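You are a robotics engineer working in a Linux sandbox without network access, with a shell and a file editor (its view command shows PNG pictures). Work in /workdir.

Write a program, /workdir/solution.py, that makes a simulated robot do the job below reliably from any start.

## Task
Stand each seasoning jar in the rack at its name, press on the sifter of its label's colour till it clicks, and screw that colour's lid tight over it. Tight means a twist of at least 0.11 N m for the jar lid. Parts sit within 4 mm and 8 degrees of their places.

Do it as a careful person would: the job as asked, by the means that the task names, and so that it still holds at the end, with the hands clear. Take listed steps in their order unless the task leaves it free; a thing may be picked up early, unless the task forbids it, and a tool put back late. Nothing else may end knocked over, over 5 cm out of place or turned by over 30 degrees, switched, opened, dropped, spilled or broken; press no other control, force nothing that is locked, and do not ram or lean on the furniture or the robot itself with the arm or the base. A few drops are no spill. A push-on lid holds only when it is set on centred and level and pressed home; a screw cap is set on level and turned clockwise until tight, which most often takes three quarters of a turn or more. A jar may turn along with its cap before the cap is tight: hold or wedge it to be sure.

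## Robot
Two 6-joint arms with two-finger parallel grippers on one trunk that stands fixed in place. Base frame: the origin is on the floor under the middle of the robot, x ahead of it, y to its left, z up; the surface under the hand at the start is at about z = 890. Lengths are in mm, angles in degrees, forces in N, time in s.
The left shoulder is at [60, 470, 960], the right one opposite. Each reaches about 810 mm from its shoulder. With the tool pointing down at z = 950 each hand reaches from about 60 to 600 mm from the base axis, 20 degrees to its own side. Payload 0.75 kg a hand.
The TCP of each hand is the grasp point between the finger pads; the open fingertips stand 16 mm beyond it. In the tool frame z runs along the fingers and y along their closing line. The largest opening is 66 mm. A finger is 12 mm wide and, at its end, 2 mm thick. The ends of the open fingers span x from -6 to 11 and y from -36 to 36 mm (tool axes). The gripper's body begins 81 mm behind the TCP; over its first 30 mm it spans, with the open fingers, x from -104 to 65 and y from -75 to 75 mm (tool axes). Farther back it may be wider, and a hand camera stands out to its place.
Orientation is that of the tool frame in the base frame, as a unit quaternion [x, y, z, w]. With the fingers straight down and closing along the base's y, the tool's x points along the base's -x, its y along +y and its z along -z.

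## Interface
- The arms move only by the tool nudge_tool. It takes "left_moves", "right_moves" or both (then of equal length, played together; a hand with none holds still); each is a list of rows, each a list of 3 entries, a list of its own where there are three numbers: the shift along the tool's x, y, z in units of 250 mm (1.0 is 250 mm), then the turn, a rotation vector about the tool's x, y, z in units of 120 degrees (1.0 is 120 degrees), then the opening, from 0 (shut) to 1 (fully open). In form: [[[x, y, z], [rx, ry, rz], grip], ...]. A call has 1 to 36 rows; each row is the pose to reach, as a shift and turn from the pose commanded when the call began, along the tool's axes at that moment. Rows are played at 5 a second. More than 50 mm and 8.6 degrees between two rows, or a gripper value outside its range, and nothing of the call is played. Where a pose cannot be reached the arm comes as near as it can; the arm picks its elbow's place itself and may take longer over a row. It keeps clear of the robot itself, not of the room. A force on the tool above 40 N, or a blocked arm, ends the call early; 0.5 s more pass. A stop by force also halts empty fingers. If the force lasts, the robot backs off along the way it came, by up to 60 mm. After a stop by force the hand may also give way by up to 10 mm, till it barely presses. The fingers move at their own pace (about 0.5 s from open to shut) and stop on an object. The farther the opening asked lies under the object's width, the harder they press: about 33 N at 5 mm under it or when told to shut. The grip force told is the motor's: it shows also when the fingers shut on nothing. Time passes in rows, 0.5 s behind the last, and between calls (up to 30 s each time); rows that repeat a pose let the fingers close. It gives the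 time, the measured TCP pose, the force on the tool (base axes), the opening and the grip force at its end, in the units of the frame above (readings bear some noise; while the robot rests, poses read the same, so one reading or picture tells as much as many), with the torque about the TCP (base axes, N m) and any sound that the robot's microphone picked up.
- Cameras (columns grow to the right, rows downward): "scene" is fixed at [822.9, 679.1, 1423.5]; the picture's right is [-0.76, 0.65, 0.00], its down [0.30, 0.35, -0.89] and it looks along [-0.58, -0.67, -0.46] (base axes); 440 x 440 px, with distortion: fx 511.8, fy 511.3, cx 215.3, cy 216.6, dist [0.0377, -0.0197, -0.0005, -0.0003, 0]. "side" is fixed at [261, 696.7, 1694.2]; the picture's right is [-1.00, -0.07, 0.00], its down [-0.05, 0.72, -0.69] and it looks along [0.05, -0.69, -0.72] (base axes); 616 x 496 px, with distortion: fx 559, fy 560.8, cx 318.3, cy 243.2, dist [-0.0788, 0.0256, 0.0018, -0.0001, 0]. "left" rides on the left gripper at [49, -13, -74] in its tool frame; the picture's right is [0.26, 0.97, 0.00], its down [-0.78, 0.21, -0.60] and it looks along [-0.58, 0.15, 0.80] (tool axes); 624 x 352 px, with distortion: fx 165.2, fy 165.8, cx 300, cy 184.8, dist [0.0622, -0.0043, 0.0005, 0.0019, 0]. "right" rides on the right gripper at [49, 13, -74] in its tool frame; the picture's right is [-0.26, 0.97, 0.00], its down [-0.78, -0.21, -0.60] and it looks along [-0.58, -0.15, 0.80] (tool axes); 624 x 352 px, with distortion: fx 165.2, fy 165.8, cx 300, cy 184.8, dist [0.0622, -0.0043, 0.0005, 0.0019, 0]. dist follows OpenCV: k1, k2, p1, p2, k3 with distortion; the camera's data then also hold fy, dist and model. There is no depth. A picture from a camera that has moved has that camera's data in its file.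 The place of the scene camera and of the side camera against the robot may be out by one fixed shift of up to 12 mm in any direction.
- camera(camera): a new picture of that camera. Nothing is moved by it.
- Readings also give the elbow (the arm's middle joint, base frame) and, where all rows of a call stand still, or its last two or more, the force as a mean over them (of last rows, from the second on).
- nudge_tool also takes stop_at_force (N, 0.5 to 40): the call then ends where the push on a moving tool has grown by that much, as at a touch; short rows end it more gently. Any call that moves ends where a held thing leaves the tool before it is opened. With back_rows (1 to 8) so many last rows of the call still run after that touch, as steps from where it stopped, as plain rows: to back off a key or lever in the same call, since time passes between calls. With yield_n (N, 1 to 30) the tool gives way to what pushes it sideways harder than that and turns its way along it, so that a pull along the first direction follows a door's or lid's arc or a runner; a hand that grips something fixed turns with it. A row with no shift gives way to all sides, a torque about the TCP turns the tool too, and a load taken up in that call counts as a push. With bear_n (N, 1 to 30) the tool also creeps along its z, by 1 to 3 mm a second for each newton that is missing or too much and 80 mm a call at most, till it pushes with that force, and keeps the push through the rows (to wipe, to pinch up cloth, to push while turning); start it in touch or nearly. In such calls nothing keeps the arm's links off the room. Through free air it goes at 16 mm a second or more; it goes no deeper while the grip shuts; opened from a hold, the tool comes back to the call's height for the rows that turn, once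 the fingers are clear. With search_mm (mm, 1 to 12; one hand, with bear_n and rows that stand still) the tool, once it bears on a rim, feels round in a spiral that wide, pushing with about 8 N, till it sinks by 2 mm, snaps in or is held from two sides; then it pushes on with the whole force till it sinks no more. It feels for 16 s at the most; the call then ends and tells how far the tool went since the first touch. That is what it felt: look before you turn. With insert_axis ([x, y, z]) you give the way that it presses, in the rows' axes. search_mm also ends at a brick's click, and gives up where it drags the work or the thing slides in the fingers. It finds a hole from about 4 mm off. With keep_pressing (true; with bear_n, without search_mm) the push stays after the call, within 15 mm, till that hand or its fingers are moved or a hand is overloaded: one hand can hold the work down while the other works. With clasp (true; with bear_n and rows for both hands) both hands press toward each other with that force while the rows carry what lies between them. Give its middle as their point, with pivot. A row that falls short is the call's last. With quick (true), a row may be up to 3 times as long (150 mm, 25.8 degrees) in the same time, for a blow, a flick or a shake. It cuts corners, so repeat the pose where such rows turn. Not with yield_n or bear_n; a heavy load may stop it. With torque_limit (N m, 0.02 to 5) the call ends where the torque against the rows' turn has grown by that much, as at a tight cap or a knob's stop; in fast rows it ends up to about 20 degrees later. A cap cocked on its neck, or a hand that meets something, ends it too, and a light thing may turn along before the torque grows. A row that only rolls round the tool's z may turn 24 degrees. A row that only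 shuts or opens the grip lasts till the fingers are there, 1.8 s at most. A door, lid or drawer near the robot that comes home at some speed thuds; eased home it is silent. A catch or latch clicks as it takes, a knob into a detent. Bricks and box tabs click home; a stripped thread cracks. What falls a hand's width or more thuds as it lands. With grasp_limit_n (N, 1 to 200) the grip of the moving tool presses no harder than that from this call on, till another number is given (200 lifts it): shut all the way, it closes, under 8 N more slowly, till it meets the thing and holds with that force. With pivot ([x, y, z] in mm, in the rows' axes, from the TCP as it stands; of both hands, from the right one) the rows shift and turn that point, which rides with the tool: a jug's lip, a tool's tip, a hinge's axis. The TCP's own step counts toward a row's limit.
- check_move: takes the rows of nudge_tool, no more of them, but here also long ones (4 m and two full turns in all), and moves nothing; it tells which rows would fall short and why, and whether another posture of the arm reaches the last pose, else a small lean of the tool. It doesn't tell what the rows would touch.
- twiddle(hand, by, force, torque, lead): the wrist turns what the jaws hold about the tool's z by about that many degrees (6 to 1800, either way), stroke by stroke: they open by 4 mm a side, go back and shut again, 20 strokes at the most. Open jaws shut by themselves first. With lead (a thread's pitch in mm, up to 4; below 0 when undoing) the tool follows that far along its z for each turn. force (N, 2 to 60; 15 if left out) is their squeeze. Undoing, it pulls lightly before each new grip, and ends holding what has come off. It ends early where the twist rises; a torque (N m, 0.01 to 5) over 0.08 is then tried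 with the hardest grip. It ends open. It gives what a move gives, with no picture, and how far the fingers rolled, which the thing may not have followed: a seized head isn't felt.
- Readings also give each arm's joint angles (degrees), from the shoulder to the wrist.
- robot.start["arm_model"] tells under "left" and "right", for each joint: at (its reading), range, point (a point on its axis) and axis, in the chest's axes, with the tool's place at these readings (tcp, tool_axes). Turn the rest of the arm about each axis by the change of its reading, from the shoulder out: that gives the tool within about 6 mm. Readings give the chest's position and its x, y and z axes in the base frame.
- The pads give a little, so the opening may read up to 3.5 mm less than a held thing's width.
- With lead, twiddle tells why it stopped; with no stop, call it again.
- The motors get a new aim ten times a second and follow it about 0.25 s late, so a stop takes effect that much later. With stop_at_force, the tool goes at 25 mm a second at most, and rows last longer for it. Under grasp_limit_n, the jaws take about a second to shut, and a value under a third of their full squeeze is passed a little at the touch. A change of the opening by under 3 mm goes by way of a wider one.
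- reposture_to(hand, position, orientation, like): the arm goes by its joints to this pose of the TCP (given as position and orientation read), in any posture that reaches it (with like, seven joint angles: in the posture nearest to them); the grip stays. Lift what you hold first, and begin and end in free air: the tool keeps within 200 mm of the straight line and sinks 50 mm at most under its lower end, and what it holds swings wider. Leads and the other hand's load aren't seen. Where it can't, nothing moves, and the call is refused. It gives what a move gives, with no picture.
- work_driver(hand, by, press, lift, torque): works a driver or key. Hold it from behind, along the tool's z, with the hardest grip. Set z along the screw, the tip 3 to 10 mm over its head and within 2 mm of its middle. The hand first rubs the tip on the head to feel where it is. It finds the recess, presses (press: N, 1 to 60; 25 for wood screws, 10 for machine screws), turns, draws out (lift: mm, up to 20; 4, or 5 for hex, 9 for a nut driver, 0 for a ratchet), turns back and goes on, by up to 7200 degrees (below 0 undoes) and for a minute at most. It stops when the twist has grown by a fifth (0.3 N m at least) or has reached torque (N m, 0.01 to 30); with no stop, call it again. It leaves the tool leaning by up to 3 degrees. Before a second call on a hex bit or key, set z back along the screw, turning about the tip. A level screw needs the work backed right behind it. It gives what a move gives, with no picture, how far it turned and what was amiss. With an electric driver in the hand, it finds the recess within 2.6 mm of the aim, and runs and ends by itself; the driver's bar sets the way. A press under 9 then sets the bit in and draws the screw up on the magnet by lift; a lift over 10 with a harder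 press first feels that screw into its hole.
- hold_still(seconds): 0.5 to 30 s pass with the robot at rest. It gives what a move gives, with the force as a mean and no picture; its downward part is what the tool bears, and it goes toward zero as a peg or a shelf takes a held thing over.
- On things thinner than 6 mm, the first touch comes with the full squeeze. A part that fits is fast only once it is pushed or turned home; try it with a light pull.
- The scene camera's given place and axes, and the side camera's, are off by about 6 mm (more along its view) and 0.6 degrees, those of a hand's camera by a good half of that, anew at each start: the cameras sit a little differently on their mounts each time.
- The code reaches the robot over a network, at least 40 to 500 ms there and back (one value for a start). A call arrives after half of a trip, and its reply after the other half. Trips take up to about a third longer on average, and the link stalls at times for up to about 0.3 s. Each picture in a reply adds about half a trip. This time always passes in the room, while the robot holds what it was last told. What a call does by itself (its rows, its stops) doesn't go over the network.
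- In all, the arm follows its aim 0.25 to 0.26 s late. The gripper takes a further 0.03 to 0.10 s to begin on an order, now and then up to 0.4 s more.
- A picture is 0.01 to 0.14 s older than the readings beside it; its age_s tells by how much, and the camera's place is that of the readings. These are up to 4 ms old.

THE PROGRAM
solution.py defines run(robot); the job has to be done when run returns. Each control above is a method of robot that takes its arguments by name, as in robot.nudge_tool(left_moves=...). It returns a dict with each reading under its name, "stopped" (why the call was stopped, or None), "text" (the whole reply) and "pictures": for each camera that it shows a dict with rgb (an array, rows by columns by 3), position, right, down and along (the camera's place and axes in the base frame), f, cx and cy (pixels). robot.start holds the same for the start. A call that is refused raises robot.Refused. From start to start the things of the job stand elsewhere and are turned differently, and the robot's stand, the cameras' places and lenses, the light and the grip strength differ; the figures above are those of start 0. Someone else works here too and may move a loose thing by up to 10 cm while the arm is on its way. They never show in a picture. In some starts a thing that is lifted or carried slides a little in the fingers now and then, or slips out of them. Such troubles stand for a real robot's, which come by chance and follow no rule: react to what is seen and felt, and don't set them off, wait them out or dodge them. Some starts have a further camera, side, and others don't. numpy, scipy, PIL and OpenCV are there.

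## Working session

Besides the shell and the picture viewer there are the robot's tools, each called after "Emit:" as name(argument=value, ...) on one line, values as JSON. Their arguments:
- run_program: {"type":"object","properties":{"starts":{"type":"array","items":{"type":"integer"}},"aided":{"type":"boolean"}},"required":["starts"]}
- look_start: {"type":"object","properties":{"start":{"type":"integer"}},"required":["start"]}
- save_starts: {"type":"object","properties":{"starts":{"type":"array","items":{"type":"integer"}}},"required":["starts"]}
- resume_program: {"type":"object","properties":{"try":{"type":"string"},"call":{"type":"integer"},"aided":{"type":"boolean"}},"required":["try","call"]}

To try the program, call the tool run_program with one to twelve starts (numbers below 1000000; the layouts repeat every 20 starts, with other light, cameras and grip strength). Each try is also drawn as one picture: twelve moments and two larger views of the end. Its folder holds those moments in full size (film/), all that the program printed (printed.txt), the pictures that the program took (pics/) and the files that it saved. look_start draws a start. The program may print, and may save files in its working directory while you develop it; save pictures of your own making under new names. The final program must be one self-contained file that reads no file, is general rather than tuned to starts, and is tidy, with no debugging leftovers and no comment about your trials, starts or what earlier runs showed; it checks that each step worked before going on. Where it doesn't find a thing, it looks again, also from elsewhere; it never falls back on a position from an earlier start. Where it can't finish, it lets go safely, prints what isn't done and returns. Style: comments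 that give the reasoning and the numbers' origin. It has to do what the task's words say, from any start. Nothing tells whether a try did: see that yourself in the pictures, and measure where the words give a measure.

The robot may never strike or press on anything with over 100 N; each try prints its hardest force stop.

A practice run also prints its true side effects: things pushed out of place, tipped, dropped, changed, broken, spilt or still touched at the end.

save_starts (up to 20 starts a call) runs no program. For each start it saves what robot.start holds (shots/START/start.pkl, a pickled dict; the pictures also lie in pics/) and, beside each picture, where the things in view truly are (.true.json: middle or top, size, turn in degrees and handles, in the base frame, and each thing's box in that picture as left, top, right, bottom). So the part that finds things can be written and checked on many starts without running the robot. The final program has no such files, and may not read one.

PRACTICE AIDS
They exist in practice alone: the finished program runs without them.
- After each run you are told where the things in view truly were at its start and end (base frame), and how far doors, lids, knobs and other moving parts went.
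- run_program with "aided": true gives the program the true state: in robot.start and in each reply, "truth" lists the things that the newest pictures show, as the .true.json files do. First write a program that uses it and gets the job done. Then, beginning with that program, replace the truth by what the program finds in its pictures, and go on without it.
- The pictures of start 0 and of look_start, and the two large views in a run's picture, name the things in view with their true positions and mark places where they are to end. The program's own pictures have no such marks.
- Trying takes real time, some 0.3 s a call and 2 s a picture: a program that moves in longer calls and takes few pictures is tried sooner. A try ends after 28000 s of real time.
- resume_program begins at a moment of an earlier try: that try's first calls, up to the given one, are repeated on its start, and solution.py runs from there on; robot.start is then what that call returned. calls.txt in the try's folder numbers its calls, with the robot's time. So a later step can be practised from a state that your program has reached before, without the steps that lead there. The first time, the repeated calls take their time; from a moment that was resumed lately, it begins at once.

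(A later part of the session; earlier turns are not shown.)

Emit:
run_program(starts=[126,123,120], aided=true)

```text
start 126: the program ran to its end; ended at 621 s after 350 calls; force stops 0; side effects: none; picture: runs/015_start126/film.png
truly, at the start (base frame, mm): seasoning rack middle [445.0, 9.0, 904.0], turned 88.0 degrees; chilli jar middle [425.0, 240.0, 929.0], turned -89.0 degrees; sesame jar middle [302.0, 360.0, 929.0], turned 113.0 degrees; seaweed jar middle [415.0, 316.0, 929.0], turned -83.0 degrees; sea salt jar middle [322.0, 242.0, 929.0], turned 139.0 degrees; jar sifter middle [286.0, -15.0, 896.0], turned 57.0 degrees; jar lid middle [337.0, -324.0, 904.0], turned -179.0 degrees; jar sifter middle [317.0, 154.0, 896.0], turned -75.0 degrees; jar lid middle [432.0, -220.0, 904.0], turned 21.0 degrees; jar sifter middle [352.0, -70.0, 896.0], turned -116.0 degrees; jar lid middle [300.0, -176.0, 904.0], turned 157.0 degrees; jar sifter middle [353.0, 51.0, 896.0], turned -180.0 degrees; jar lid middle [424.0, -341.0, 904.0], turned 67.0 degrees; kitchen scale tare button middle [554.0, -45.0, 909.0], slid to -0.0 (shut 0.0, open 2.0); cereal bowl middle [590.0, -180.0, 921.0], turned -90.0 degrees; teaspoon middle [520.0, 250.0, 897.0], turned -90.0 degrees
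truly, at the end (base frame, mm): seasoning rack middle [445.0, 9.0, 904.0], turned 88.0 degrees; chilli jar middle [425.0, 240.0, 929.0], turned -89.0 degrees; sesame jar middle [302.0, 360.0, 929.0], turned 113.0 degrees; seaweed jar middle [415.0, 316.0, 929.0], turned -83.0 degrees; sea salt jar middle [322.0, 242.0, 929.0], turned 139.0 degrees; jar sifter middle [286.0, -15.0, 896.0], turned 57.0 degrees; jar lid middle [337.0, -324.0, 904.0], turned -179.0 degrees; jar sifter middle [317.0, 154.0, 896.0], turned -75.0 degrees; jar lid middle [432.0, -220.0, 904.0], turned 21.0 degrees; jar sifter middle [352.0, -70.0, 896.0], turned -116.0 degrees; jar lid middle [300.0, -176.0, 904.0], turned 157.0 degrees; jar sifter middle [353.0, 51.0, 896.0], turned -180.0 degrees; jar lid middle [424.0, -341.0, 904.0], turned 67.0 degrees; kitchen scale tare button middle [554.0, -45.0, 909.0], slid to -0.0 (shut 0.0, open 2.0); kitchen scale middle [640.0, 10.0, 899.0], turned -90.0 degrees; teaspoon middle [520.0, 250.0, 897.0], turned -90.0 degrees
truly, parts that move: kitchen scale tare button slides from 0 (shut) to 2 (open) mm: -0 at the start, -0 to -0 on the way, -0 at the end
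A steps 3.5 fail 3 worst 4.3 first miss 1.3 | dip0 mean [-0.34 -0.19  7.32] std [1.23 1.17 2.06] | dip1 mean [0.08 0.17 7.71] std [1.19 0.69 2.93]
B steps 3.5 fail 4 worst 4.3 first miss 1.2 | dip0 mean [-0.3   0.18  7.82] std [0.74 0.83 1.77] | dip1 mean [-0.55  0.3   8.01] std [0.79 0.56 2.55]
C steps 5.3 fail 6 worst 5.4 first miss 1.7 | dip0 mean [1.25 0.25 5.15] std [0.48 0.58 1.79] | dip1 mean [ 0.72 -0.04  5.02] std [0.67 0.24 2.15]
D steps 4.6 fail 7 worst 4.1 first miss 1.8 | dip0 mean [ 0.45 -0.15  6.17] std [0.58 1.15 2.3 ] | dip1 mean [-0.13  0.1   6.26] std [1.22 0.36 2.35]

start 123: the program ran to its end; ended at 623 s after 375 calls; force stops 0; side effects: none; picture: runs/015_start123/film.png
truly, at the start (base frame, mm): seasoning rack middle [457.0, -38.0, 904.0], turned -90.0 degrees; chilli jar middle [446.0, 195.0, 929.0], turned -54.0 degrees; sesame jar middle [382.0, 301.0, 929.0], turned 111.0 degrees; seaweed jar middle [463.0, 311.0, 929.0], turned 119.0 degrees; sea salt jar middle [348.0, 174.0, 929.0], turned -117.0 degrees; jar sifter middle [370.0, -80.0, 896.0], turned -92.0 degrees; jar lid middle [477.0, -452.0, 904.0], turned -146.0 degrees; jar sifter middle [364.0, 80.0, 896.0], turned -115.0 degrees; jar lid middle [501.0, -237.0, 904.0], turned 34.0 degrees; jar sifter middle [353.0, -146.0, 896.0], turned -79.0 degrees; jar lid middle [408.0, -235.0, 904.0], turned 110.0 degrees; jar sifter middle [352.0, -8.0, 896.0], turned 171.0 degrees; jar lid middle [412.0, -339.0, 904.0], turned 147.0 degrees; teaspoon middle [570.0, 200.0, 897.0], turned -90.0 degrees; kitchen scale tare button middle [604.0, -95.0, 909.0], slid to -0.0 (shut 0.0, open 2.0); cereal bowl middle [640.0, -230.0, 921.0], turned -90.0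 degrees
truly, at the end (base frame, mm): seasoning rack middle [457.0, -38.0, 904.0], turned -90.0 degrees; chilli jar middle [446.0, 195.0, 929.0], turned -54.0 degrees; sesame jar middle [382.0, 301.0, 929.0], turned 111.0 degrees; seaweed jar middle [463.0, 311.0, 929.0], turned 119.0 degrees; sea salt jar middle [348.0, 174.0, 929.0], turned -117.0 degrees; jar sifter middle [370.0, -80.0, 896.0], turned -92.0 degrees; jar lid middle [477.0, -452.0, 904.0], turned -146.0 degrees; jar sifter middle [364.0, 80.0, 896.0], turned -115.0 degrees; jar lid middle [501.0, -237.0, 904.0], turned 34.0 degrees; jar sifter middle [353.0, -146.0, 896.0], turned -79.0 degrees; jar lid middle [408.0, -235.0, 904.0], turned 110.0 degrees; jar sifter middle [352.0, -8.0, 896.0], turned 171.0 degrees; jar lid middle [412.0, -339.0, 904.0], turned 147.0 degrees; kitchen scale tare button middle [604.0, -95.0, 909.0], slid to -0.0 (shut 0.0, open 2.0); teaspoon middle [570.0, 200.0, 897.0], turned -90.0 degrees; kitchen scale middle [690.0, -40.0, 899.0], turned -90.0 degrees
truly, parts that move: kitchen scale tare button slides from 0 (shut) to 2 (open) mm: -0 at the start, -0 to -0 on the way, -0 at the end; kettle switch turns from 0 (shut) to 14 (open) degrees: 0 at the start, 0 to 0 on the way, 0 at the end
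A steps 4.4 fail 7 worst 4.3 first miss 1.8 | dip0 mean [-0.12 -0.17  7.74] std [1.33 0.32 1.88] | dip1 mean [-0.1  -0.27  6.84] std [0.44 0.54 2.97]
B steps 3.9 fail 3 worst 1.8 first miss 2.4 | dip0 mean [-0.31  0.16  8.17] std [0.93 0.92 2.62] | dip1 mean [ 0.02 -0.01  7.14] std [0.88 0.41 1.6 ]
C steps 5.8 fail 11 worst 3.8 first miss 2.1 | dip0 mean [ 0.74 -0.1   7.6 ] std [0.84 0.12 2.92] | dip1 mean [ 0.23 -0.05  8.34] std [1.09 0.23 2.53]
D steps 4.6 fail 6 worst 3.3 first miss 2.2 | dip0 mean [0.3  0.1  6.86] std [1.35 0.96 2.04] | dip1 mean [-0.33  0.18  7.35] std [0.88 0.52 2.23]

start 120: the program ran to its end; ended at 564 s after 335 calls; force stops 0; side effects: none; picture: runs/015_start120/film.png
truly, at the start (base frame, mm): seasoning rack middle [447.0, -4.0, 904.0], turned -89.0 degrees; chilli jar middle [443.0, 215.0, 929.0], turned 124.0 degrees; sesame jar middle [342.0, 308.0, 929.0], turned 76.0 degrees; seaweed jar middle [440.0, 344.0, 929.0], turned 161.0 degrees; sea salt jar middle [308.0, 219.0, 929.0], turned 67.0 degrees; jar sifter middle [344.0, -75.0, 896.0], turned -99.0 degrees; jar lid middle [351.0, -388.0, 904.0], turned 124.0 degrees; jar sifter middle [350.0, 134.0, 896.0], turned 35.0 degrees; jar lid middle [466.0, -209.0, 904.0], turned -31.0 degrees; jar sifter middle [327.0, -150.0, 896.0], turned 1.0 degrees; jar lid middle [342.0, -243.0, 904.0], turned 75.0 degrees; jar sifter middle [339.0, 0.0, 896.0], turned 7.0 degrees; jar lid middle [428.0, -314.0, 904.0], turned 103.0 degrees; cereal bowl middle [590.0, -180.0, 921.0], turned -90.0 degrees; kitchen scale tare button middle [554.0, -45.0, 909.0], slid to -0.0 (shut 0.0, open 2.0); teaspoon middle [520.0, 250.0, 897.0], turned -90.0 degrees
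truly, at the end (base frame, mm): seasoning rack middle [447.0, -4.0, 904.0], turned -89.0 degrees; chilli jar middle [443.0, 215.0, 929.0], turned 124.0 degrees; sesame jar middle [342.0, 308.0, 929.0], turned 76.0 degrees; seaweed jar middle [440.0, 344.0, 929.0], turned 161.0 degrees; sea salt jar middle [308.0, 219.0, 929.0], turned 67.0 degrees; jar sifter middle [344.0, -75.0, 896.0], turned -99.0 degrees; jar lid middle [351.0, -388.0, 904.0], turned 124.0 degrees; jar sifter middle [350.0, 134.0, 896.0], turned 35.0 degrees; jar lid middle [466.0, -209.0, 904.0], turned -31.0 degrees; jar sifter middle [327.0, -150.0, 896.0], turned 1.0 degrees; jar lid middle [342.0, -243.0, 904.0], turned 75.0 degrees; jar sifter middle [339.0, 0.0, 896.0], turned 7.0 degrees; jar lid middle [428.0, -314.0, 904.0], turned 103.0 degrees; kitchen scale tare button middle [554.0, -45.0, 909.0], slid to -0.0 (shut 0.0, open 2.0); kitchen scale middle [640.0, 10.0, 899.0], turned -90.0 degrees; cereal bowl middle [590.0, -180.0, 921.0], turned -90.0 degrees
truly, parts that move: kitchen scale tare button slides from 0 (shut) to 2 (open) mm: -0 at the start, -0 to -0 on the way, -0 at the end
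A steps 3.7 fail 4 worst 3.9 first miss 1.8 | dip0 mean [ 0.38 -0.73  5.73] std [0.76 0.56 1.68] | dip1 mean [-0.92  0.01  7.22] std [1.05 0.78 1.56]
B steps 3.6 fail 1 worst 1.1 first miss 2.0 | dip0 mean [-0.13 -0.47  7.7 ] std [0.75 0.72 1.97] | dip1 mean [ 0.11 -0.14  6.66] std [1.22 0.57 1.61]
C steps 4.8 fail 8 worst 4.1 first miss 2.0 | dip0 mean [ 0.99 -0.22  6.41] std [0.7  0.4  1.48] | dip1 mean [ 0.67 -0.06  7.18] std [0.32 0.4  1.15]
D steps 3.7 fail 5 worst 3.5 first miss 1.7 | dip0 mean [ 0.5 -0.1  5.2] std [1.24 0.61 1.08] | dip1 mean [ 0.78 -0.47  6.37] std [0.89 0.24 2.07]
```

```bash
cd /workdir && ls -la src dev && cat mk.sh && cat src/a_geometry.py src/b_pictures.py src/c_things.py
```

```text
dev:
total 772
drwxr-xr-x 2 agent agent   4096 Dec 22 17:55 .
drwxr-xr-x 9 agent agent   4096 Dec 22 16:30 ..
-rw-r--r-- 1 agent agent   1246 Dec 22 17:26 aims.py
-rw-r--r-- 1 agent agent   1703 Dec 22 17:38 align.py
-rw-r--r-- 1 agent agent   1733 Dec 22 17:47 bias.py
-rw-r--r-- 1 agent agent   4076 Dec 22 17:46 cal2.py
-rw-r--r-- 1 agent agent    596 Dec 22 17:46 cal2s.py
-rw-r--r-- 1 agent agent   1314 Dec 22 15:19 core.py
-rw-r--r-- 1 agent agent   2348 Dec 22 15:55 cov.py
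-rw-r--r-- 1 agent agent    483 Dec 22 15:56 cov2.py
-rw-r--r-- 1 agent agent   1310 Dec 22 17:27 creep.py
-rw-r--r-- 1 agent agent   1114 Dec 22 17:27 creep2.py
-rw-r--r-- 1 agent agent   1440 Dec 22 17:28 creep3.py
-rw-r--r-- 1 agent agent    637 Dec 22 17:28 creep4.py
-rw-r--r-- 1 agent agent    665 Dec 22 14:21 e1.py
-rw-r--r-- 1 agent agent   1827 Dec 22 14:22 e2.py
-rw-r--r-- 1 agent agent   1547 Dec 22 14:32 e3.py
-rw-r--r-- 1 agent agent    800 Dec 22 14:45 e4.py
-rw-r--r-- 1 agent agent    427 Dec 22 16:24 ed.py
-rw-r--r-- 1 agent agent   1390 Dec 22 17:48 events.py
-rw-r--r-- 1 agent agent   1279 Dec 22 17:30 exp_dither.py
-rw-r--r-- 1 agent agent   3103 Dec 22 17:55 exp_settle.py
-rw-r--r-- 1 agent agent    613 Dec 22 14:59 f1.py
-rw-r--r-- 1 agent agent   1553 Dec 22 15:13 f2.py
-rw-r--r-- 1 agent agent   2931 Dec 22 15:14 f3.py
-rw-r--r-- 1 agent agent   1093 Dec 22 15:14 f4.py
-rw-r--r-- 1 agent agent    830 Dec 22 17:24 fg.py
-rw-r--r-- 1 agent agent   1109 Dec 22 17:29 fr.py
-rw-r--r-- 1 agent agent   1016 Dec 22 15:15 j1.py
-rw-r--r-- 1 agent agent   1912 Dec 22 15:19 k1.py
-rw-r--r-- 1 agent agent    779 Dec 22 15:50 k2.py
-rw-r--r-- 1 agent agent    959 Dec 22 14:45 kin0.py
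-rw-r--r-- 1 agent agent  19856 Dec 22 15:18 lay.pkl
-rw-r--r-- 1 agent agent   2141 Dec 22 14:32 lib0.py
-rw-r--r-- 1 agent agent    593 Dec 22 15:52 mont.py
-rw-r--r-- 1 agent agent   2618 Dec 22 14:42 o0.txt
-rw-r--r-- 1 agent agent   6967 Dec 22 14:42 o6.txt
-rw-r--r-- 1 agent agent   1264 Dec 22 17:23 ov2.py
-rw-r--r-- 1 agent agent   1507 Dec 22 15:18 p1.py
-rw-r--r-- 1 agent agent   1676 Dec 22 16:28 p2.py
-rw-r--r-- 1 agent agent    587 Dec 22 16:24 p3.py
-rw-r--r-- 1 agent agent   2917 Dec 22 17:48 passive.py
-rw-r--r-- 1 agent agent  33162 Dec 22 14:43 poses2_004_start0.pkl
-rw-r--r-- 1 agent agent  96893 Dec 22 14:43 poses2_005_start5.pkl
-rw-r--r-- 1 agent agent 101348 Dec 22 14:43 poses2_005_start6.pkl
-rw-r--r-- 1 agent agent  39944 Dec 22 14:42 poses_004_start0.pkl
-rw-r--r-- 1 agent agent  99131 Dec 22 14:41 poses_005_start5.pkl
-rw-r--r-- 1 agent agent 101314 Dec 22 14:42 poses_005_start6.pkl
-rw-r--r-- 1 agent agent   2053 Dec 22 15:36 rec.py
-rw-r--r-- 1 agent agent   1439 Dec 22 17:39 replay.py
-rw-r--r-- 1 agent agent    411 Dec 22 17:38 rp.py
-rw-r--r-- 1 agent agent    378 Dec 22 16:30 rr.py
-rw-r--r-- 1 agent agent    284 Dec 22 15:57 s1.py
-rw-r--r-- 1 agent agent   1685 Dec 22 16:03 s2.py
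-rw-r--r-- 1 agent agent   1181 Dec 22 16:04 s3.py
-rw-r--r-- 1 agent agent   1080 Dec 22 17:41 snap.py
-rw-r--r-- 1 agent agent    898 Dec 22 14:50 t10.py
-rw-r--r-- 1 agent agent   2288 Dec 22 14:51 t11.py
-rw-r--r-- 1 agent agent    750 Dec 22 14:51 t12.py
-rw-r--r-- 1 agent agent   1257 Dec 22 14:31 t2.py
-rw-r--r-- 1 agent agent    468 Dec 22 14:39 t3.py
-rw-r--r-- 1 agent agent   1530 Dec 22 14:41 t4.py
-rw-r--r-- 1 agent agent   1739 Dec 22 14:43 t5.py
-rw-r--r-- 1 agent agent   3088 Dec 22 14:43 t6.py
-rw-r--r-- 1 agent agent    624 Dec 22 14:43 t7.py
-rw-r--r-- 1 agent agent   1555 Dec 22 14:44 t8.py
-rw-r--r-- 1 agent agent   1550 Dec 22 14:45 t9.py
-rw-r--r-- 1 agent agent   3306 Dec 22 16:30 trace.py
-rw-r--r-- 1 agent agent  10032 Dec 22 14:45 v0.py
-rw-r--r-- 1 agent agent    887 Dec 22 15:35 w1.py
-rw-r--r-- 1 agent agent    733 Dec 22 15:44 w2.py
-rw-r--r-- 1 agent agent   6684 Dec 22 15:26 x1.py
-rw-r--r-- 1 agent agent   1621 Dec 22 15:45 x2.py

src:
total 88
drwxr-xr-x 2 agent agent  4096 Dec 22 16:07 .
drwxr-xr-x 9 agent agent  4096 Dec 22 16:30 ..
-rw-r--r-- 1 agent agent  4361 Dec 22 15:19 a_geometry.py
-rw-r--r-- 1 agent agent  7133 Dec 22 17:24 b_pictures.py
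-rw-r--r-- 1 agent agent 11225 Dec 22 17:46 c_things.py
-rw-r--r-- 1 agent agent  8008 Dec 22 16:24 d_scene.py
-rw-r--r-- 1 agent agent 10994 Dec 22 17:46 e_arm.py
-rw-r--r-- 1 agent agent  7667 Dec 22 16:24 f_bench.py
-rw-r--r-- 1 agent agent  6176 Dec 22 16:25 g_plan.py
-rw-r--r-- 1 agent agent 12862 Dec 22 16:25 h_job.py
#!/bin/bash
# mk.sh dev [run call] | mk.sh final
cd /workdir
cat src/[a-w]_*.py | python3 -c "
import sys,re
s=sys.stdin.read(); s=re.sub(r'\n+(# -{20,})',r'\n\n\n\1',s); sys.stdout.write(s)" > /tmp/final.py
if [ "$1" = dev ]; then cat /tmp/final.py dev/rec.py dev/trace.py > solution.py; [ -n "$2" ] && echo "RESUME=('$2',$3)" >> solution.py; else cp /tmp/final.py solution.py; fi
python3 -c "compile(open('solution.py').read(),'s','exec')" && wc -l solution.py
"""Rack four seasoning jars, press their sifters on and screw their lids tight.

The arms are soft and their readings are degrees off, so nothing is done by dead reckoning.
One Kalman filter holds the arms' errors and the places of all things, and every picture of a
hand camera corrects both by the edges that it shows.  Lengths are in mm; angles are in radians
where they are not marked as degrees.
"""
import itertools

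import cv2
import numpy as np
from scipy.spatial import ConvexHull
from scipy.spatial.transform import Rotation

DEG = np.pi / 180
COUNTER = 890.0  # height of the counter, from the task


# ---------------------------------------------------------------------------------- geometry

def pose(turn=(0, 0, 0), at=(0, 0, 0)):
    """The 4 x 4 pose with a rotation vector and an origin."""
    T = np.eye(4)
    T[:3, :3] = cv2.Rodrigues(np.array(turn, float))[0]
    T[:3, 3] = at
    return T


def inv(T):
    out = np.eye(4)
    out[:3, :3] = T[:3, :3].T
    out[:3, 3] = -T[:3, 3] @ T[:3, :3]
    return out


def carry(T, points):
    return points @ T[:3, :3].T + T[:3, 3]


def turn_of(T):
    return Rotation.from_matrix(T[:3, :3]).as_rotvec()


def yaw_of(T):
    return np.arctan2(T[1, 0], T[0, 0])


def tilt_of(T):
    return np.arccos(np.clip(T[2, 2], -1, 1))


def wrap(angle, period=2 * np.pi):
    return (angle + period / 2) % period - period / 2


def adjoint(T):
    """Takes a small (shift, turn) in the frame T to the same motion in T's parent frame."""
    out = np.zeros((6, 6))
    out[:3, :3] = out[3:, 3:] = T[:3, :3]
    out[:3, 3:] = np.cross(T[:3, 3], T[:3, :3].T).T
    return out


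def box(low, high):
    return np.array(list(itertools.product(*zip(low, high))), float)


def ring(radius, z, count=16):
    angles = np.arange(count) * 2 * np.pi / count
    return np.stack([radius * np.cos(angles), radius * np.sin(angles), np.full(count, z)], 1)


def solid(*points):
    """A convex body as the planes (outward normal, offset) that bound the points."""
    return np.unique(ConvexHull(np.vstack(points)).equations.round(6), axis=0)


def hidden(planes, eye, points, margin):
    """Which points lie in or behind a convex body, grown by a margin, as seen from the eye."""
    start = planes[:, :3] @ eye + planes[:, 3] - margin
    rate = (points - eye) @ planes[:, :3].T
    cut = -start / np.where(np.abs(rate) < 1e-9, 1e-9, rate)
    enter = np.where(rate < 0, cut, -9).max(1)
    leave = np.where(rate >= 0, cut, 9).min(1)
    return (enter < leave) & (enter < 1) & (leave > 0)


# -------------------------------------------------------------------------------- kinematics

# The links, as robot.start["arm_model"] gives them: the elbow is 300 mm along the upper arm
# and 59.55 mm off it.
SHOULDER = {"left": np.array([60.0, 470.0, 960.0]), "right": np.array([60.0, -470.0, 960.0])}
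CRANK = np.arctan2(59.55, 300)
UPPER, FORE, HAND = np.hypot(59.55, 300), 300.0, 199.7


def links(q):
    """The frames of the six joints and of the TCP, from the shoulder."""
    steps = [((0, 0, q[0]), 0), ((0, q[1] + CRANK, 0), 0), ((0, q[2] - CRANK, 0), UPPER),
             ((0, 0, q[3]), FORE), ((0, q[4], 0), 0), ((0, 0, q[5]), 0), ((0, 0, 0), HAND)]
    return list(itertools.accumulate((pose(turn, (0, 0, z)) for turn, z in steps), np.matmul))


def screws(q):
    """Columns: how each joint moves the hand, as (shift at the shoulder, turn)."""
    frames = links(q)
    return np.stack([adjoint(T)[:, k] for T, k in zip(frames, (5, 4, 4, 5, 4, 5))], 1)


def joints_for(T):
    """The elbow-up joint angles that bring the TCP to T, given from the shoulder."""
    wrist = T[:3, 3] - HAND * T[:3, 2]
    swing = np.arctan2(wrist[1], wrist[0])
    bend = np.arccos(np.clip((wrist @ wrist - UPPER**2 - FORE**2) / (2 * UPPER * FORE), -1, 1))
    slope = (np.arctan2(np.hypot(*wrist[:2]), wrist[2])
             - np.arctan2(FORE * np.sin(bend), UPPER + FORE * np.cos(bend)))
    M = inv(pose((0, 0, swing)) @ pose((0, slope + bend, 0))) @ T
    return np.array([swing, slope - CRANK, bend + CRANK, np.arctan2(M[1, 2], M[0, 2]),
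                     np.arccos(np.clip(M[2, 2], -1, 1)), np.arctan2(M[2, 1], -M[2, 0])])


def tool_pose(at, heading, lean):
    """Fingers down, closing on a level line, their tips leaning out along the heading."""
    return pose((0, 0, heading), at) @ pose((0, np.pi - lean, 0))


# ---------------------------------------------------------------------------------- pictures

# Hue and its tolerance (degrees).  Jar label, rack plate, sifter and lid of a set share it.
HUES = {"red": (1, 18), "yellow": (46, 14), "green": (125, 40), "blue": (217, 35)}


def sample(image, pixels):
    """Bilinear values at an array of (column, row) positions."""
    grid = pixels.astype(np.float32).reshape(len(pixels), -1, 2)
    values = cv2.remap(image, grid, None, cv2.INTER_LINEAR, borderMode=cv2.BORDER_REPLICATE)
    return values.reshape(pixels.shape[:-1] + image.shape[2:])


class View:
    """A picture, its lens, and one map for each kind of edge: high inside, low outside."""

    def __init__(self, picture):
        self.pose = pose(at=picture["position"])
        axes = np.array([picture["right"], picture["down"], picture["along"]]).T
        self.pose[:3, :3] = Rotation.from_matrix(axes).as_matrix()
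        self.focal = np.array([picture["f"], picture.get("fy", picture["f"])])
        self.centre = np.array([picture["cx"], picture["cy"]]) - 0.5  # pixel middles are whole
        self.lens = np.array(picture.get("dist", [0] * 5), float)
        # Most of every picture is pale counter, which gives the colour cast and the exposure.
        rgb = picture["rgb"].astype(np.float32) / 255
        some = rgb[::3, ::3].reshape(-1, 3)
        top = some.max(1)
        pale = (some.min(1) > 0.65 * top) & (top > 0.3) & (top < 0.95)
        if pale.sum() > 100:
            white = np.median(some[pale] / top[pale, None], 0) * np.percentile(top[pale], 60)
            rgb /= white.astype(np.float32)
        self.rgb = rgb
        hue, saturation, value = cv2.split(cv2.cvtColor(rgb, cv2.COLOR_RGB2HSV))
        # The fingers have dark edges within them too, so their map is flat below a grey.
        self.maps = {"dark": -0.4 * np.log(rgb[..., 2] + 0.05), "black": -np.clip(value, 0.35, 0.75)}
        for colour, (middle, width) in HUES.items():
            chroma = saturation * value * np.exp(-(wrap(hue - middle, 360) / width) ** 4)
            self.maps[colour] = chroma / (value + 0.08)
            # A label can have the hue of the spice behind it, but is always the more vivid.
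            self.maps[colour + " label"] = 0.45 * np.log(chroma + 0.05)

    def project(self, points):
        local = carry(inv(self.pose), points)
        flat = local[..., :2] / np.maximum(local[..., 2:], 1e-3)
        flat *= np.minimum(1, 2.6 / (np.linalg.norm(flat, axis=-1, keepdims=True) + 1e-9))
        x, y = flat[..., :1], flat[..., 1:]
        r2 = x * x + y * y
        k1, k2, p1, p2, k3 = self.lens
        skew = np.concatenate([2 * p1 * x * y + p2 * (r2 + 2 * x * x),
                               2 * p2 * x * y + p1 * (r2 + 2 * y * y)], -1)
        return (flat * (1 + r2 * (k1 + r2 * (k2 + r2 * k3))) + skew) * self.focal + self.centre

    def shows(self, pixels, border=3):
        size = np.array(self.rgb.shape[1::-1])
        return ((pixels > border) & (pixels < size - 1 - border)).all(-1)

    def spot(self, pixel, z):
        """Where the ray through a pixel meets a level plane; None where it runs upward."""
        matrix = np.array([[self.focal[0], 0, self.centre[0]], [0, self.focal[1], self.centre[1]],
                           [0, 0, 1]])
        flat = cv2.undistortPoints(np.array([[pixel]], float), matrix, self.lens).ravel()
        ray, eye = self.pose[:3, :3] @ np.append(flat, 1), self.pose[:3, 3]
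        return eye + ray * (z - eye[2]) / ray[2] if ray[2] < -0.15 else None

    def blobs(self, colour):
        """The middles of a colour's patches; closing joins a plate across its lettering."""
        mask = (self.maps[colour + " label"] > -0.7) & (self.maps[colour] > 0.3)
        mask = cv2.morphologyEx(mask.astype(np.uint8), cv2.MORPH_CLOSE, np.ones((3, 3)))
        _, _, stats, middles = cv2.connectedComponentsWithStats(mask)
        return middles[1:][stats[1:, cv2.CC_STAT_AREA] >= 12]

    def edge_offsets(self, name, pixels, normals, reach=2.0):
        """How far outward of each pixel the edge lies, and whether it is a clean one."""
        steps = np.arange(-reach, reach + 0.1, 0.5)
        line = pixels[:, None] + steps[:, None] * normals[:, None]
        drop = (sample(self.maps[name], line - normals[:, None])
                - sample(self.maps[name], line + normals[:, None]))
        offset = steps[np.argmax(drop * np.exp(-0.5 * (steps / reach) ** 2), 1)]
        # Blur mixes the two sides' colours in proportion, so summing the inner colour's share
        # across the edge places it to a fraction of a pixel, whatever the map's curve is.
        across = np.arange(-2.5, 2.6, 0.5)
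        for _ in range(2):
            mix = sample(self.rgb, pixels[:, None]
                         + (offset[:, None] + across)[..., None] * normals[:, None])
            outer = mix[:, -2:].mean(1)
            step = mix[:, :2].mean(1) - outer
            size = (step * step).sum(1) + 1e-6
            share = ((mix[:, 1:-1] - outer[:, None]) * step[:, None]).sum(2) / size[:, None]
            change = np.trapezoid(share, dx=0.5, axis=1) - 2
            offset = offset + np.clip(change, -1, 1)
        return offset, (drop.max(1) > 0.1) & (np.abs(change) < 0.3) & (size > 0.06**2)


# An outline is an array of samples, each with three rows: a point on the edge, the piece of
# edge that it stands for, and the direction out of the face.

def straight(a, b, outward, step):
    a, b = np.array(a, float), np.array(b, float)
    length = np.linalg.norm(b - a)
    count = max(2, int((length - 3) / step))  # corners are blurred, so 1.5 mm stay out
    points = a + np.linspace(1.5, length - 1.5, count)[:, None] * (b - a) / length
    return np.stack(np.broadcast_arrays(points, (b - a) / count, np.array(outward, float)), 1)


def rectangle(middle, u, v, step):
    middle, u, v = (np.array(x, float) for x in (middle, u, v))
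    return np.vstack([straight(middle + a - b, middle + a + b, a / np.linalg.norm(a), step)
                      for a, b in ((u, v), (-u, v), (v, u), (-v, u))])


def circle(radius, z, step):
    out = ring(1, 0, max(16, int(2 * np.pi * radius / step)))
    piece = np.cross((0, 0, 1), out) * 2 * np.pi * radius / len(out)
    return np.stack([out * radius + (0, 0, z), piece, out], 1)


def drum(radius, low, high, eye, step):
    """The silhouette of an upright cylinder: each rim where only one of its faces is seen."""
    parts = []
    for z, face_seen in ((high, eye[2] > high), (low, eye[2] < low)):
        rim = circle(radius, z, step)
        side_seen = ((eye - rim[:, 0]) * rim[:, 2]).sum(1) > 0
        rim = rim[side_seen != face_seen]
        if not face_seen:
            rim[:, 2] = (0, 0, 1 if z == high else -1)
        parts.append(rim)
    away = np.hypot(*eye[:2])
    if away > 1.05 * radius:
        for side in (-1, 1):
            angle = np.arctan2(eye[1], eye[0]) + side * np.arccos(radius / away)
            out = np.array([np.cos(angle), np.sin(angle), 0])
            parts.append(straight(out * radius + (0, 0, low), out * radius + (0, 0, high), out, step))
    return np.vstack(parts)


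# ------------------------------------------------------------------------------------ things

class Frame:
    """A rigid body whose pose against its parent takes six places in the filter's state."""

    def __init__(self, parent=None, local=None):
        self.parent, self.local, self.slot = parent, np.eye(4) if local is None else local, None

    def world(self):
        return self.parent.world() @ self.local if self.parent else self.local

    def motion(self):
        return adjoint(self.world())

    def correct(self, step):
        self.local = self.local @ pose(step[3:], step[:3])

    def jacobian(self, size):
        """How the state's errors move this body in the world."""
        J = self.parent.jacobian(size) if self.parent else np.zeros((6, size))
        if self.slot:
            J[:, self.slot] += self.motion()
        return J


class Joints(Frame):
    """The chain from shoulder to TCP; its six states are the errors of the joints' readings."""

    def __init__(self, parent):
        super().__init__(parent)
        self.read, self.error = np.zeros(6), np.zeros(6)

    def motion(self):
        return adjoint(self.parent.world()) @ screws(self.read + self.error)

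    def correct(self, step):
        self.error = self.error + step
        self.local = links(self.read + self.error)[-1]


# The things' measures were taken from calibrated pictures.  A thing's frame lies in the middle
# of its underside, with z up.

class Thing(Frame):
    in_sight = 400.0  # farther from a hand's camera, its edges run together

    def __init__(self, colour, local):
        super().__init__(None, local)
        self.colour = colour
        self.seen = self.shown = 0.0  # in the last picture: share of its edges found, in view
        self.belief = 0.0  # the sum of what pictures showed of it here, beyond chance

    def __str__(self):
        return f"{self.colour} {type(self).__name__.lower()}"


class Cap(Thing):
    def outlines(self, eye, step):
        return {self.colour: drum(self.rim, *self.band, eye, step)}


class Sifter(Cap):
    radius, height = 18.0, 11.0
    pinch, opening = 9.0, 52.0  # the height at which the fingers take it, and how wide they come
    rim, band = 17.9, (0.15, 10.4)  # the silhouette, which ends at the bevels
    foot = ring(radius, 0)
    solids = [solid(ring(radius, 0), ring(radius, height))]


class Lid(Cap):
    radius, height, pinch, opening = 23.0, 27.0, 20.0, 59.0
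    rim, band = 22.67, (0.35, 26.3)
    foot = ring(radius, 0)
    solids = [solid(ring(radius, 0), ring(radius, height))]


class Jar(Thing):
    half, shoulder, radius, height = 22.0, 58.0, 17.5, 78.0  # a square body under a round neck
    pinch, opening, in_sight = 70.0, 56.0, 300.0
    label_out, label_half, label_band = 22.15, 17.85, (25.1, 51.15)
    foot = np.clip(ring(2 * half, 0), -half, half)
    solids = [solid(box((-half, -half, 0), (half, half, shoulder))),
              solid(ring(radius, shoulder), ring(radius, height))]

    def outlines(self, eye, step):
        """The glass hardly shows, but each side bears a label.  Those seen edge-on stay out."""
        low, high = self.label_band
        labels = [np.zeros((0, 3, 3))]
        for out in ring(1, 0, 4):
            middle = out * self.label_out + (0, 0, (low + high) / 2)
            if (eye - middle) @ out > 0.25 * np.linalg.norm(eye - middle):
                labels.append(rectangle(middle, np.cross((0, 0, self.label_half), out),
                                        (0, 0, (high - low) / 2), step))
        return {self.colour + " label": np.vstack(labels)}


class Rack(Thing):
    height, pitch, floor, in_sight = 28.0, 72.0, 10.0, 450.0
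    pocket_y, pocket_half = 8.25, 23.4
    plate_y, plate_z, plate_half = -28.9, 28.5, (30.9, 8.9)
    foot = box((-146, -42, 0), (146, 42, 0))
    solids = [solid(foot, foot + (0, 0, height))]

    def __init__(self, order, local):
        super().__init__("seasoning", local)
        self.places = {colour: (k - 1.5) * self.pitch for k, colour in enumerate(order)}

    def seat(self, colour):
        """Where the jar of a colour stands, in the rack's frame."""
        return pose(at=(self.places[colour], self.pocket_y, self.floor))

    def outlines(self, eye, step):
        half, (long, short) = self.pocket_half, self.plate_half
        parts = {colour: rectangle((x, self.plate_y, self.plate_z), (long, 0, 0), (0, short, 0), step)
                 for colour, x in self.places.items()}
        parts["dark"] = np.vstack([rectangle((x, self.pocket_y, self.height), (half, 0, 0),
                                             (0, half, 0), step) for x in self.places.values()])
        return parts


class Fingers(Thing):
    """The hand's own fingers.  They hide things, and their edges tell where its camera sits."""

    # One finger in the tool frame, y counted from half the opening.  It is a wedge that toes in
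    # toward its tip, on a rounded root.
    edges = [((-0.7, -0.1, 11.5), (-19.1, 5.0, -40), (-1, 0, 0)),
             ((10.3, 2.4, 11.5), (18.5, 19.1, -28), (1, 0.5, 0)),
             ((-0.5, -0.2, 13.4), (9.0, 0.0, 14.6), (0, 0, 1))]
    wedge = np.array([(0, 0, 13.4), (9.3, 0, 14.6), (9.7, 1.3, 14.6), (0, 1.3, 13.4),
                      (-25, 6.5, -57), (27, 6.5, -57), (24.5, 31, -57), (-22, 31, -57)])
    root = np.array([(x, y, z) for y in (6, 36) for x, z in
                     ((22, -44), (29, -47), (33, -53), (32, -61), (24, -81), (-22, -81), (-22, -57))])

    # Behind the fingers: the rail, the hand's camera, the housing opposite it, and the wrist.
    body = [((-24, -77, -115), (24, 77, -81)), ((44, -26, -97), (66, 26, -72)),
            ((-115, -25, -150), (-20, 25, -105)), ((-35, -35, -200), (35, 35, -110))]

    def __init__(self, tool):
        super().__init__("black", np.eye(4))
        self.parent = tool

    def points(self, gap):
        """Points on the whole hand, close enough for no part to fit between them."""
        finger = np.vstack([*np.linspace(self.wedge[:4], self.wedge[4:], 8), self.root])
        blocks = [list(itertools.product(*(np.linspace(a, b, 2 + (b - a) // 25) for a, b in zip(*block))))
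                  for block in self.body]
        return np.vstack([(finger + (0, gap / 2, 0)) * (1, side, 1) for side in (-1, 1)] + blocks)

    def open_to(self, gap):
        self.gap = gap
        self.solids = [solid((part + (0, gap / 2, 0)) * (1, side, 1))
                       for part in (self.wedge, self.root) for side in (-1, 1)]

    def outlines(self, eye, step):
        one = np.vstack([straight(a, b, out, 2.5) for a, b, out in self.edges])
        one[:, 0, 1] += self.gap / 2
        both = np.vstack([one, one * (1, -1, 1)])
        # The root of the finger nearer to the camera covers the far end of its outer edge.
        covered = (both[:, 0, 1] * eye[1] > 0) & (both[:, 0, 0] > 0) & (both[:, 0, 2] < -15)
        return {"black": both[~covered]}


class Sight:
    """The edges of one thing that a view should show, if the thing is where it is thought."""

    def __init__(self, view, thing, others):
        self.view, self.thing = view, thing
        T, eye = thing.world(), view.pose[:3, 3]
        step = np.clip(2 * np.linalg.norm(eye - T[:3, 3]) / view.focal[0], 1.5, 4)  # about 2 px
        outlines = thing.outlines(carry(inv(T), eye), step)
        names = np.concatenate([[name] * len(part) for name, part in outlines.items()])
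        edges = np.vstack(list(outlines.values())) @ T[:3, :3].T
        edges[:, 0] += T[:3, 3]
        keep = view.shows(view.project(edges[:, 0])) & ((edges[:, 0] - eye) @ view.pose[:3, 2] > 5)
        for other in others:
            if other is not thing and keep.any():
                back = inv(other.world())
                for planes in other.solids:
                    keep[keep] = ~hidden(planes, carry(back, eye), carry(back, edges[keep, 0]), 1.2)
        self.share = keep.mean() if keep.sum() >= 6 else 0.0
        self.names, self.points = names[keep], edges[keep, 0]
        if not self.share:
            return
        pixels = view.project(self.points)
        lens = (view.project(self.points[:, None] + 0.05 * np.eye(3)) - pixels[:, None]) / 0.05
        along, outward = np.einsum("nki,nij->knj", edges[keep, 1:], lens)
        length = np.linalg.norm(along, axis=1) + 1e-9
        self.normals = along[:, ::-1] * (1, -1) / length[:, None]
        self.normals *= np.sign((self.normals * outward).sum(1))[:, None]
        self.weights = np.minimum(1, length / 3)  # blur ties samples within 3 px together
        # Pixels by which each edge moves outward for a small motion of the thing.
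        push = np.einsum("nij,nj->ni", lens, self.normals)
        self.rows = np.hstack([push, np.cross(self.points, push)])

    def moved(self, motions, which=slice(None)):
        points = self.points[which]
        return self.view.project(points + motions[..., None, :3]
                                 + np.cross(motions[..., None, 3:], points))

    def contrast(self, motions, width):
        """For each trial motion, the share of the outline that parts inside from outside."""
        total = np.zeros(len(motions))
        some = np.arange(0, len(self.points), len(self.points) // 90 + 1)
        for name in set(self.names[some]):
            which = some[self.names[some] == name]
            pixels, step = self.moved(motions, which), width * self.normals[which]
            image = self.view.maps[name]
            drop = sample(image, pixels - step) - sample(image, pixels + step)
            total += (np.clip(drop / 0.25, -0.3, 1) * self.view.shows(pixels)) @ self.weights[which]
        return total / self.weights[some].sum()

    def lock_on(self, doubt):
        """The motion, within a covariance, that lays the outline best onto the picture.

        A random search that narrows round its best try until edges can be read directly.
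        """
        values, axes = np.linalg.eigh(doubt)
        root = axes * np.sqrt(np.maximum(values, 0))
        spread = np.sqrt(((self.rows @ root) ** 2).sum(1).mean())  # in pixels
        random, best, scale = np.random.default_rng(0), np.zeros(6), 1.3
        while spread * scale > 0.7:
            count = int(np.clip(40 * (spread * scale) ** 2, 120, 1500))
            tries = best + scale * np.vstack([np.zeros(6), random.normal(size=(count, 6))])
            score = self.contrast(tries @ root.T, np.clip(0.4 * spread * scale, 1.2, 3))
            best = tries[np.argmax(score - 0.004 * (tries**2).sum(1))]
            scale *= 0.45
        return root @ best

    def offsets(self, motion):
        """Each edge's offset from where it was expected, read near the moved outline."""
        pixels = self.moved(motion)
        offset, clean = np.zeros(len(pixels)), np.zeros(len(pixels), bool)
        for name in set(self.names):
            which = self.names == name
            offset[which], clean[which] = self.view.edge_offsets(name, pixels[which],
                                                                 self.normals[which])
        offset += 0.2 * np.isin(self.names, ("dark", "black"))  # bright ground eats into dark shapes
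        return offset + self.rows @ motion, clean & self.view.shows(pixels)
```

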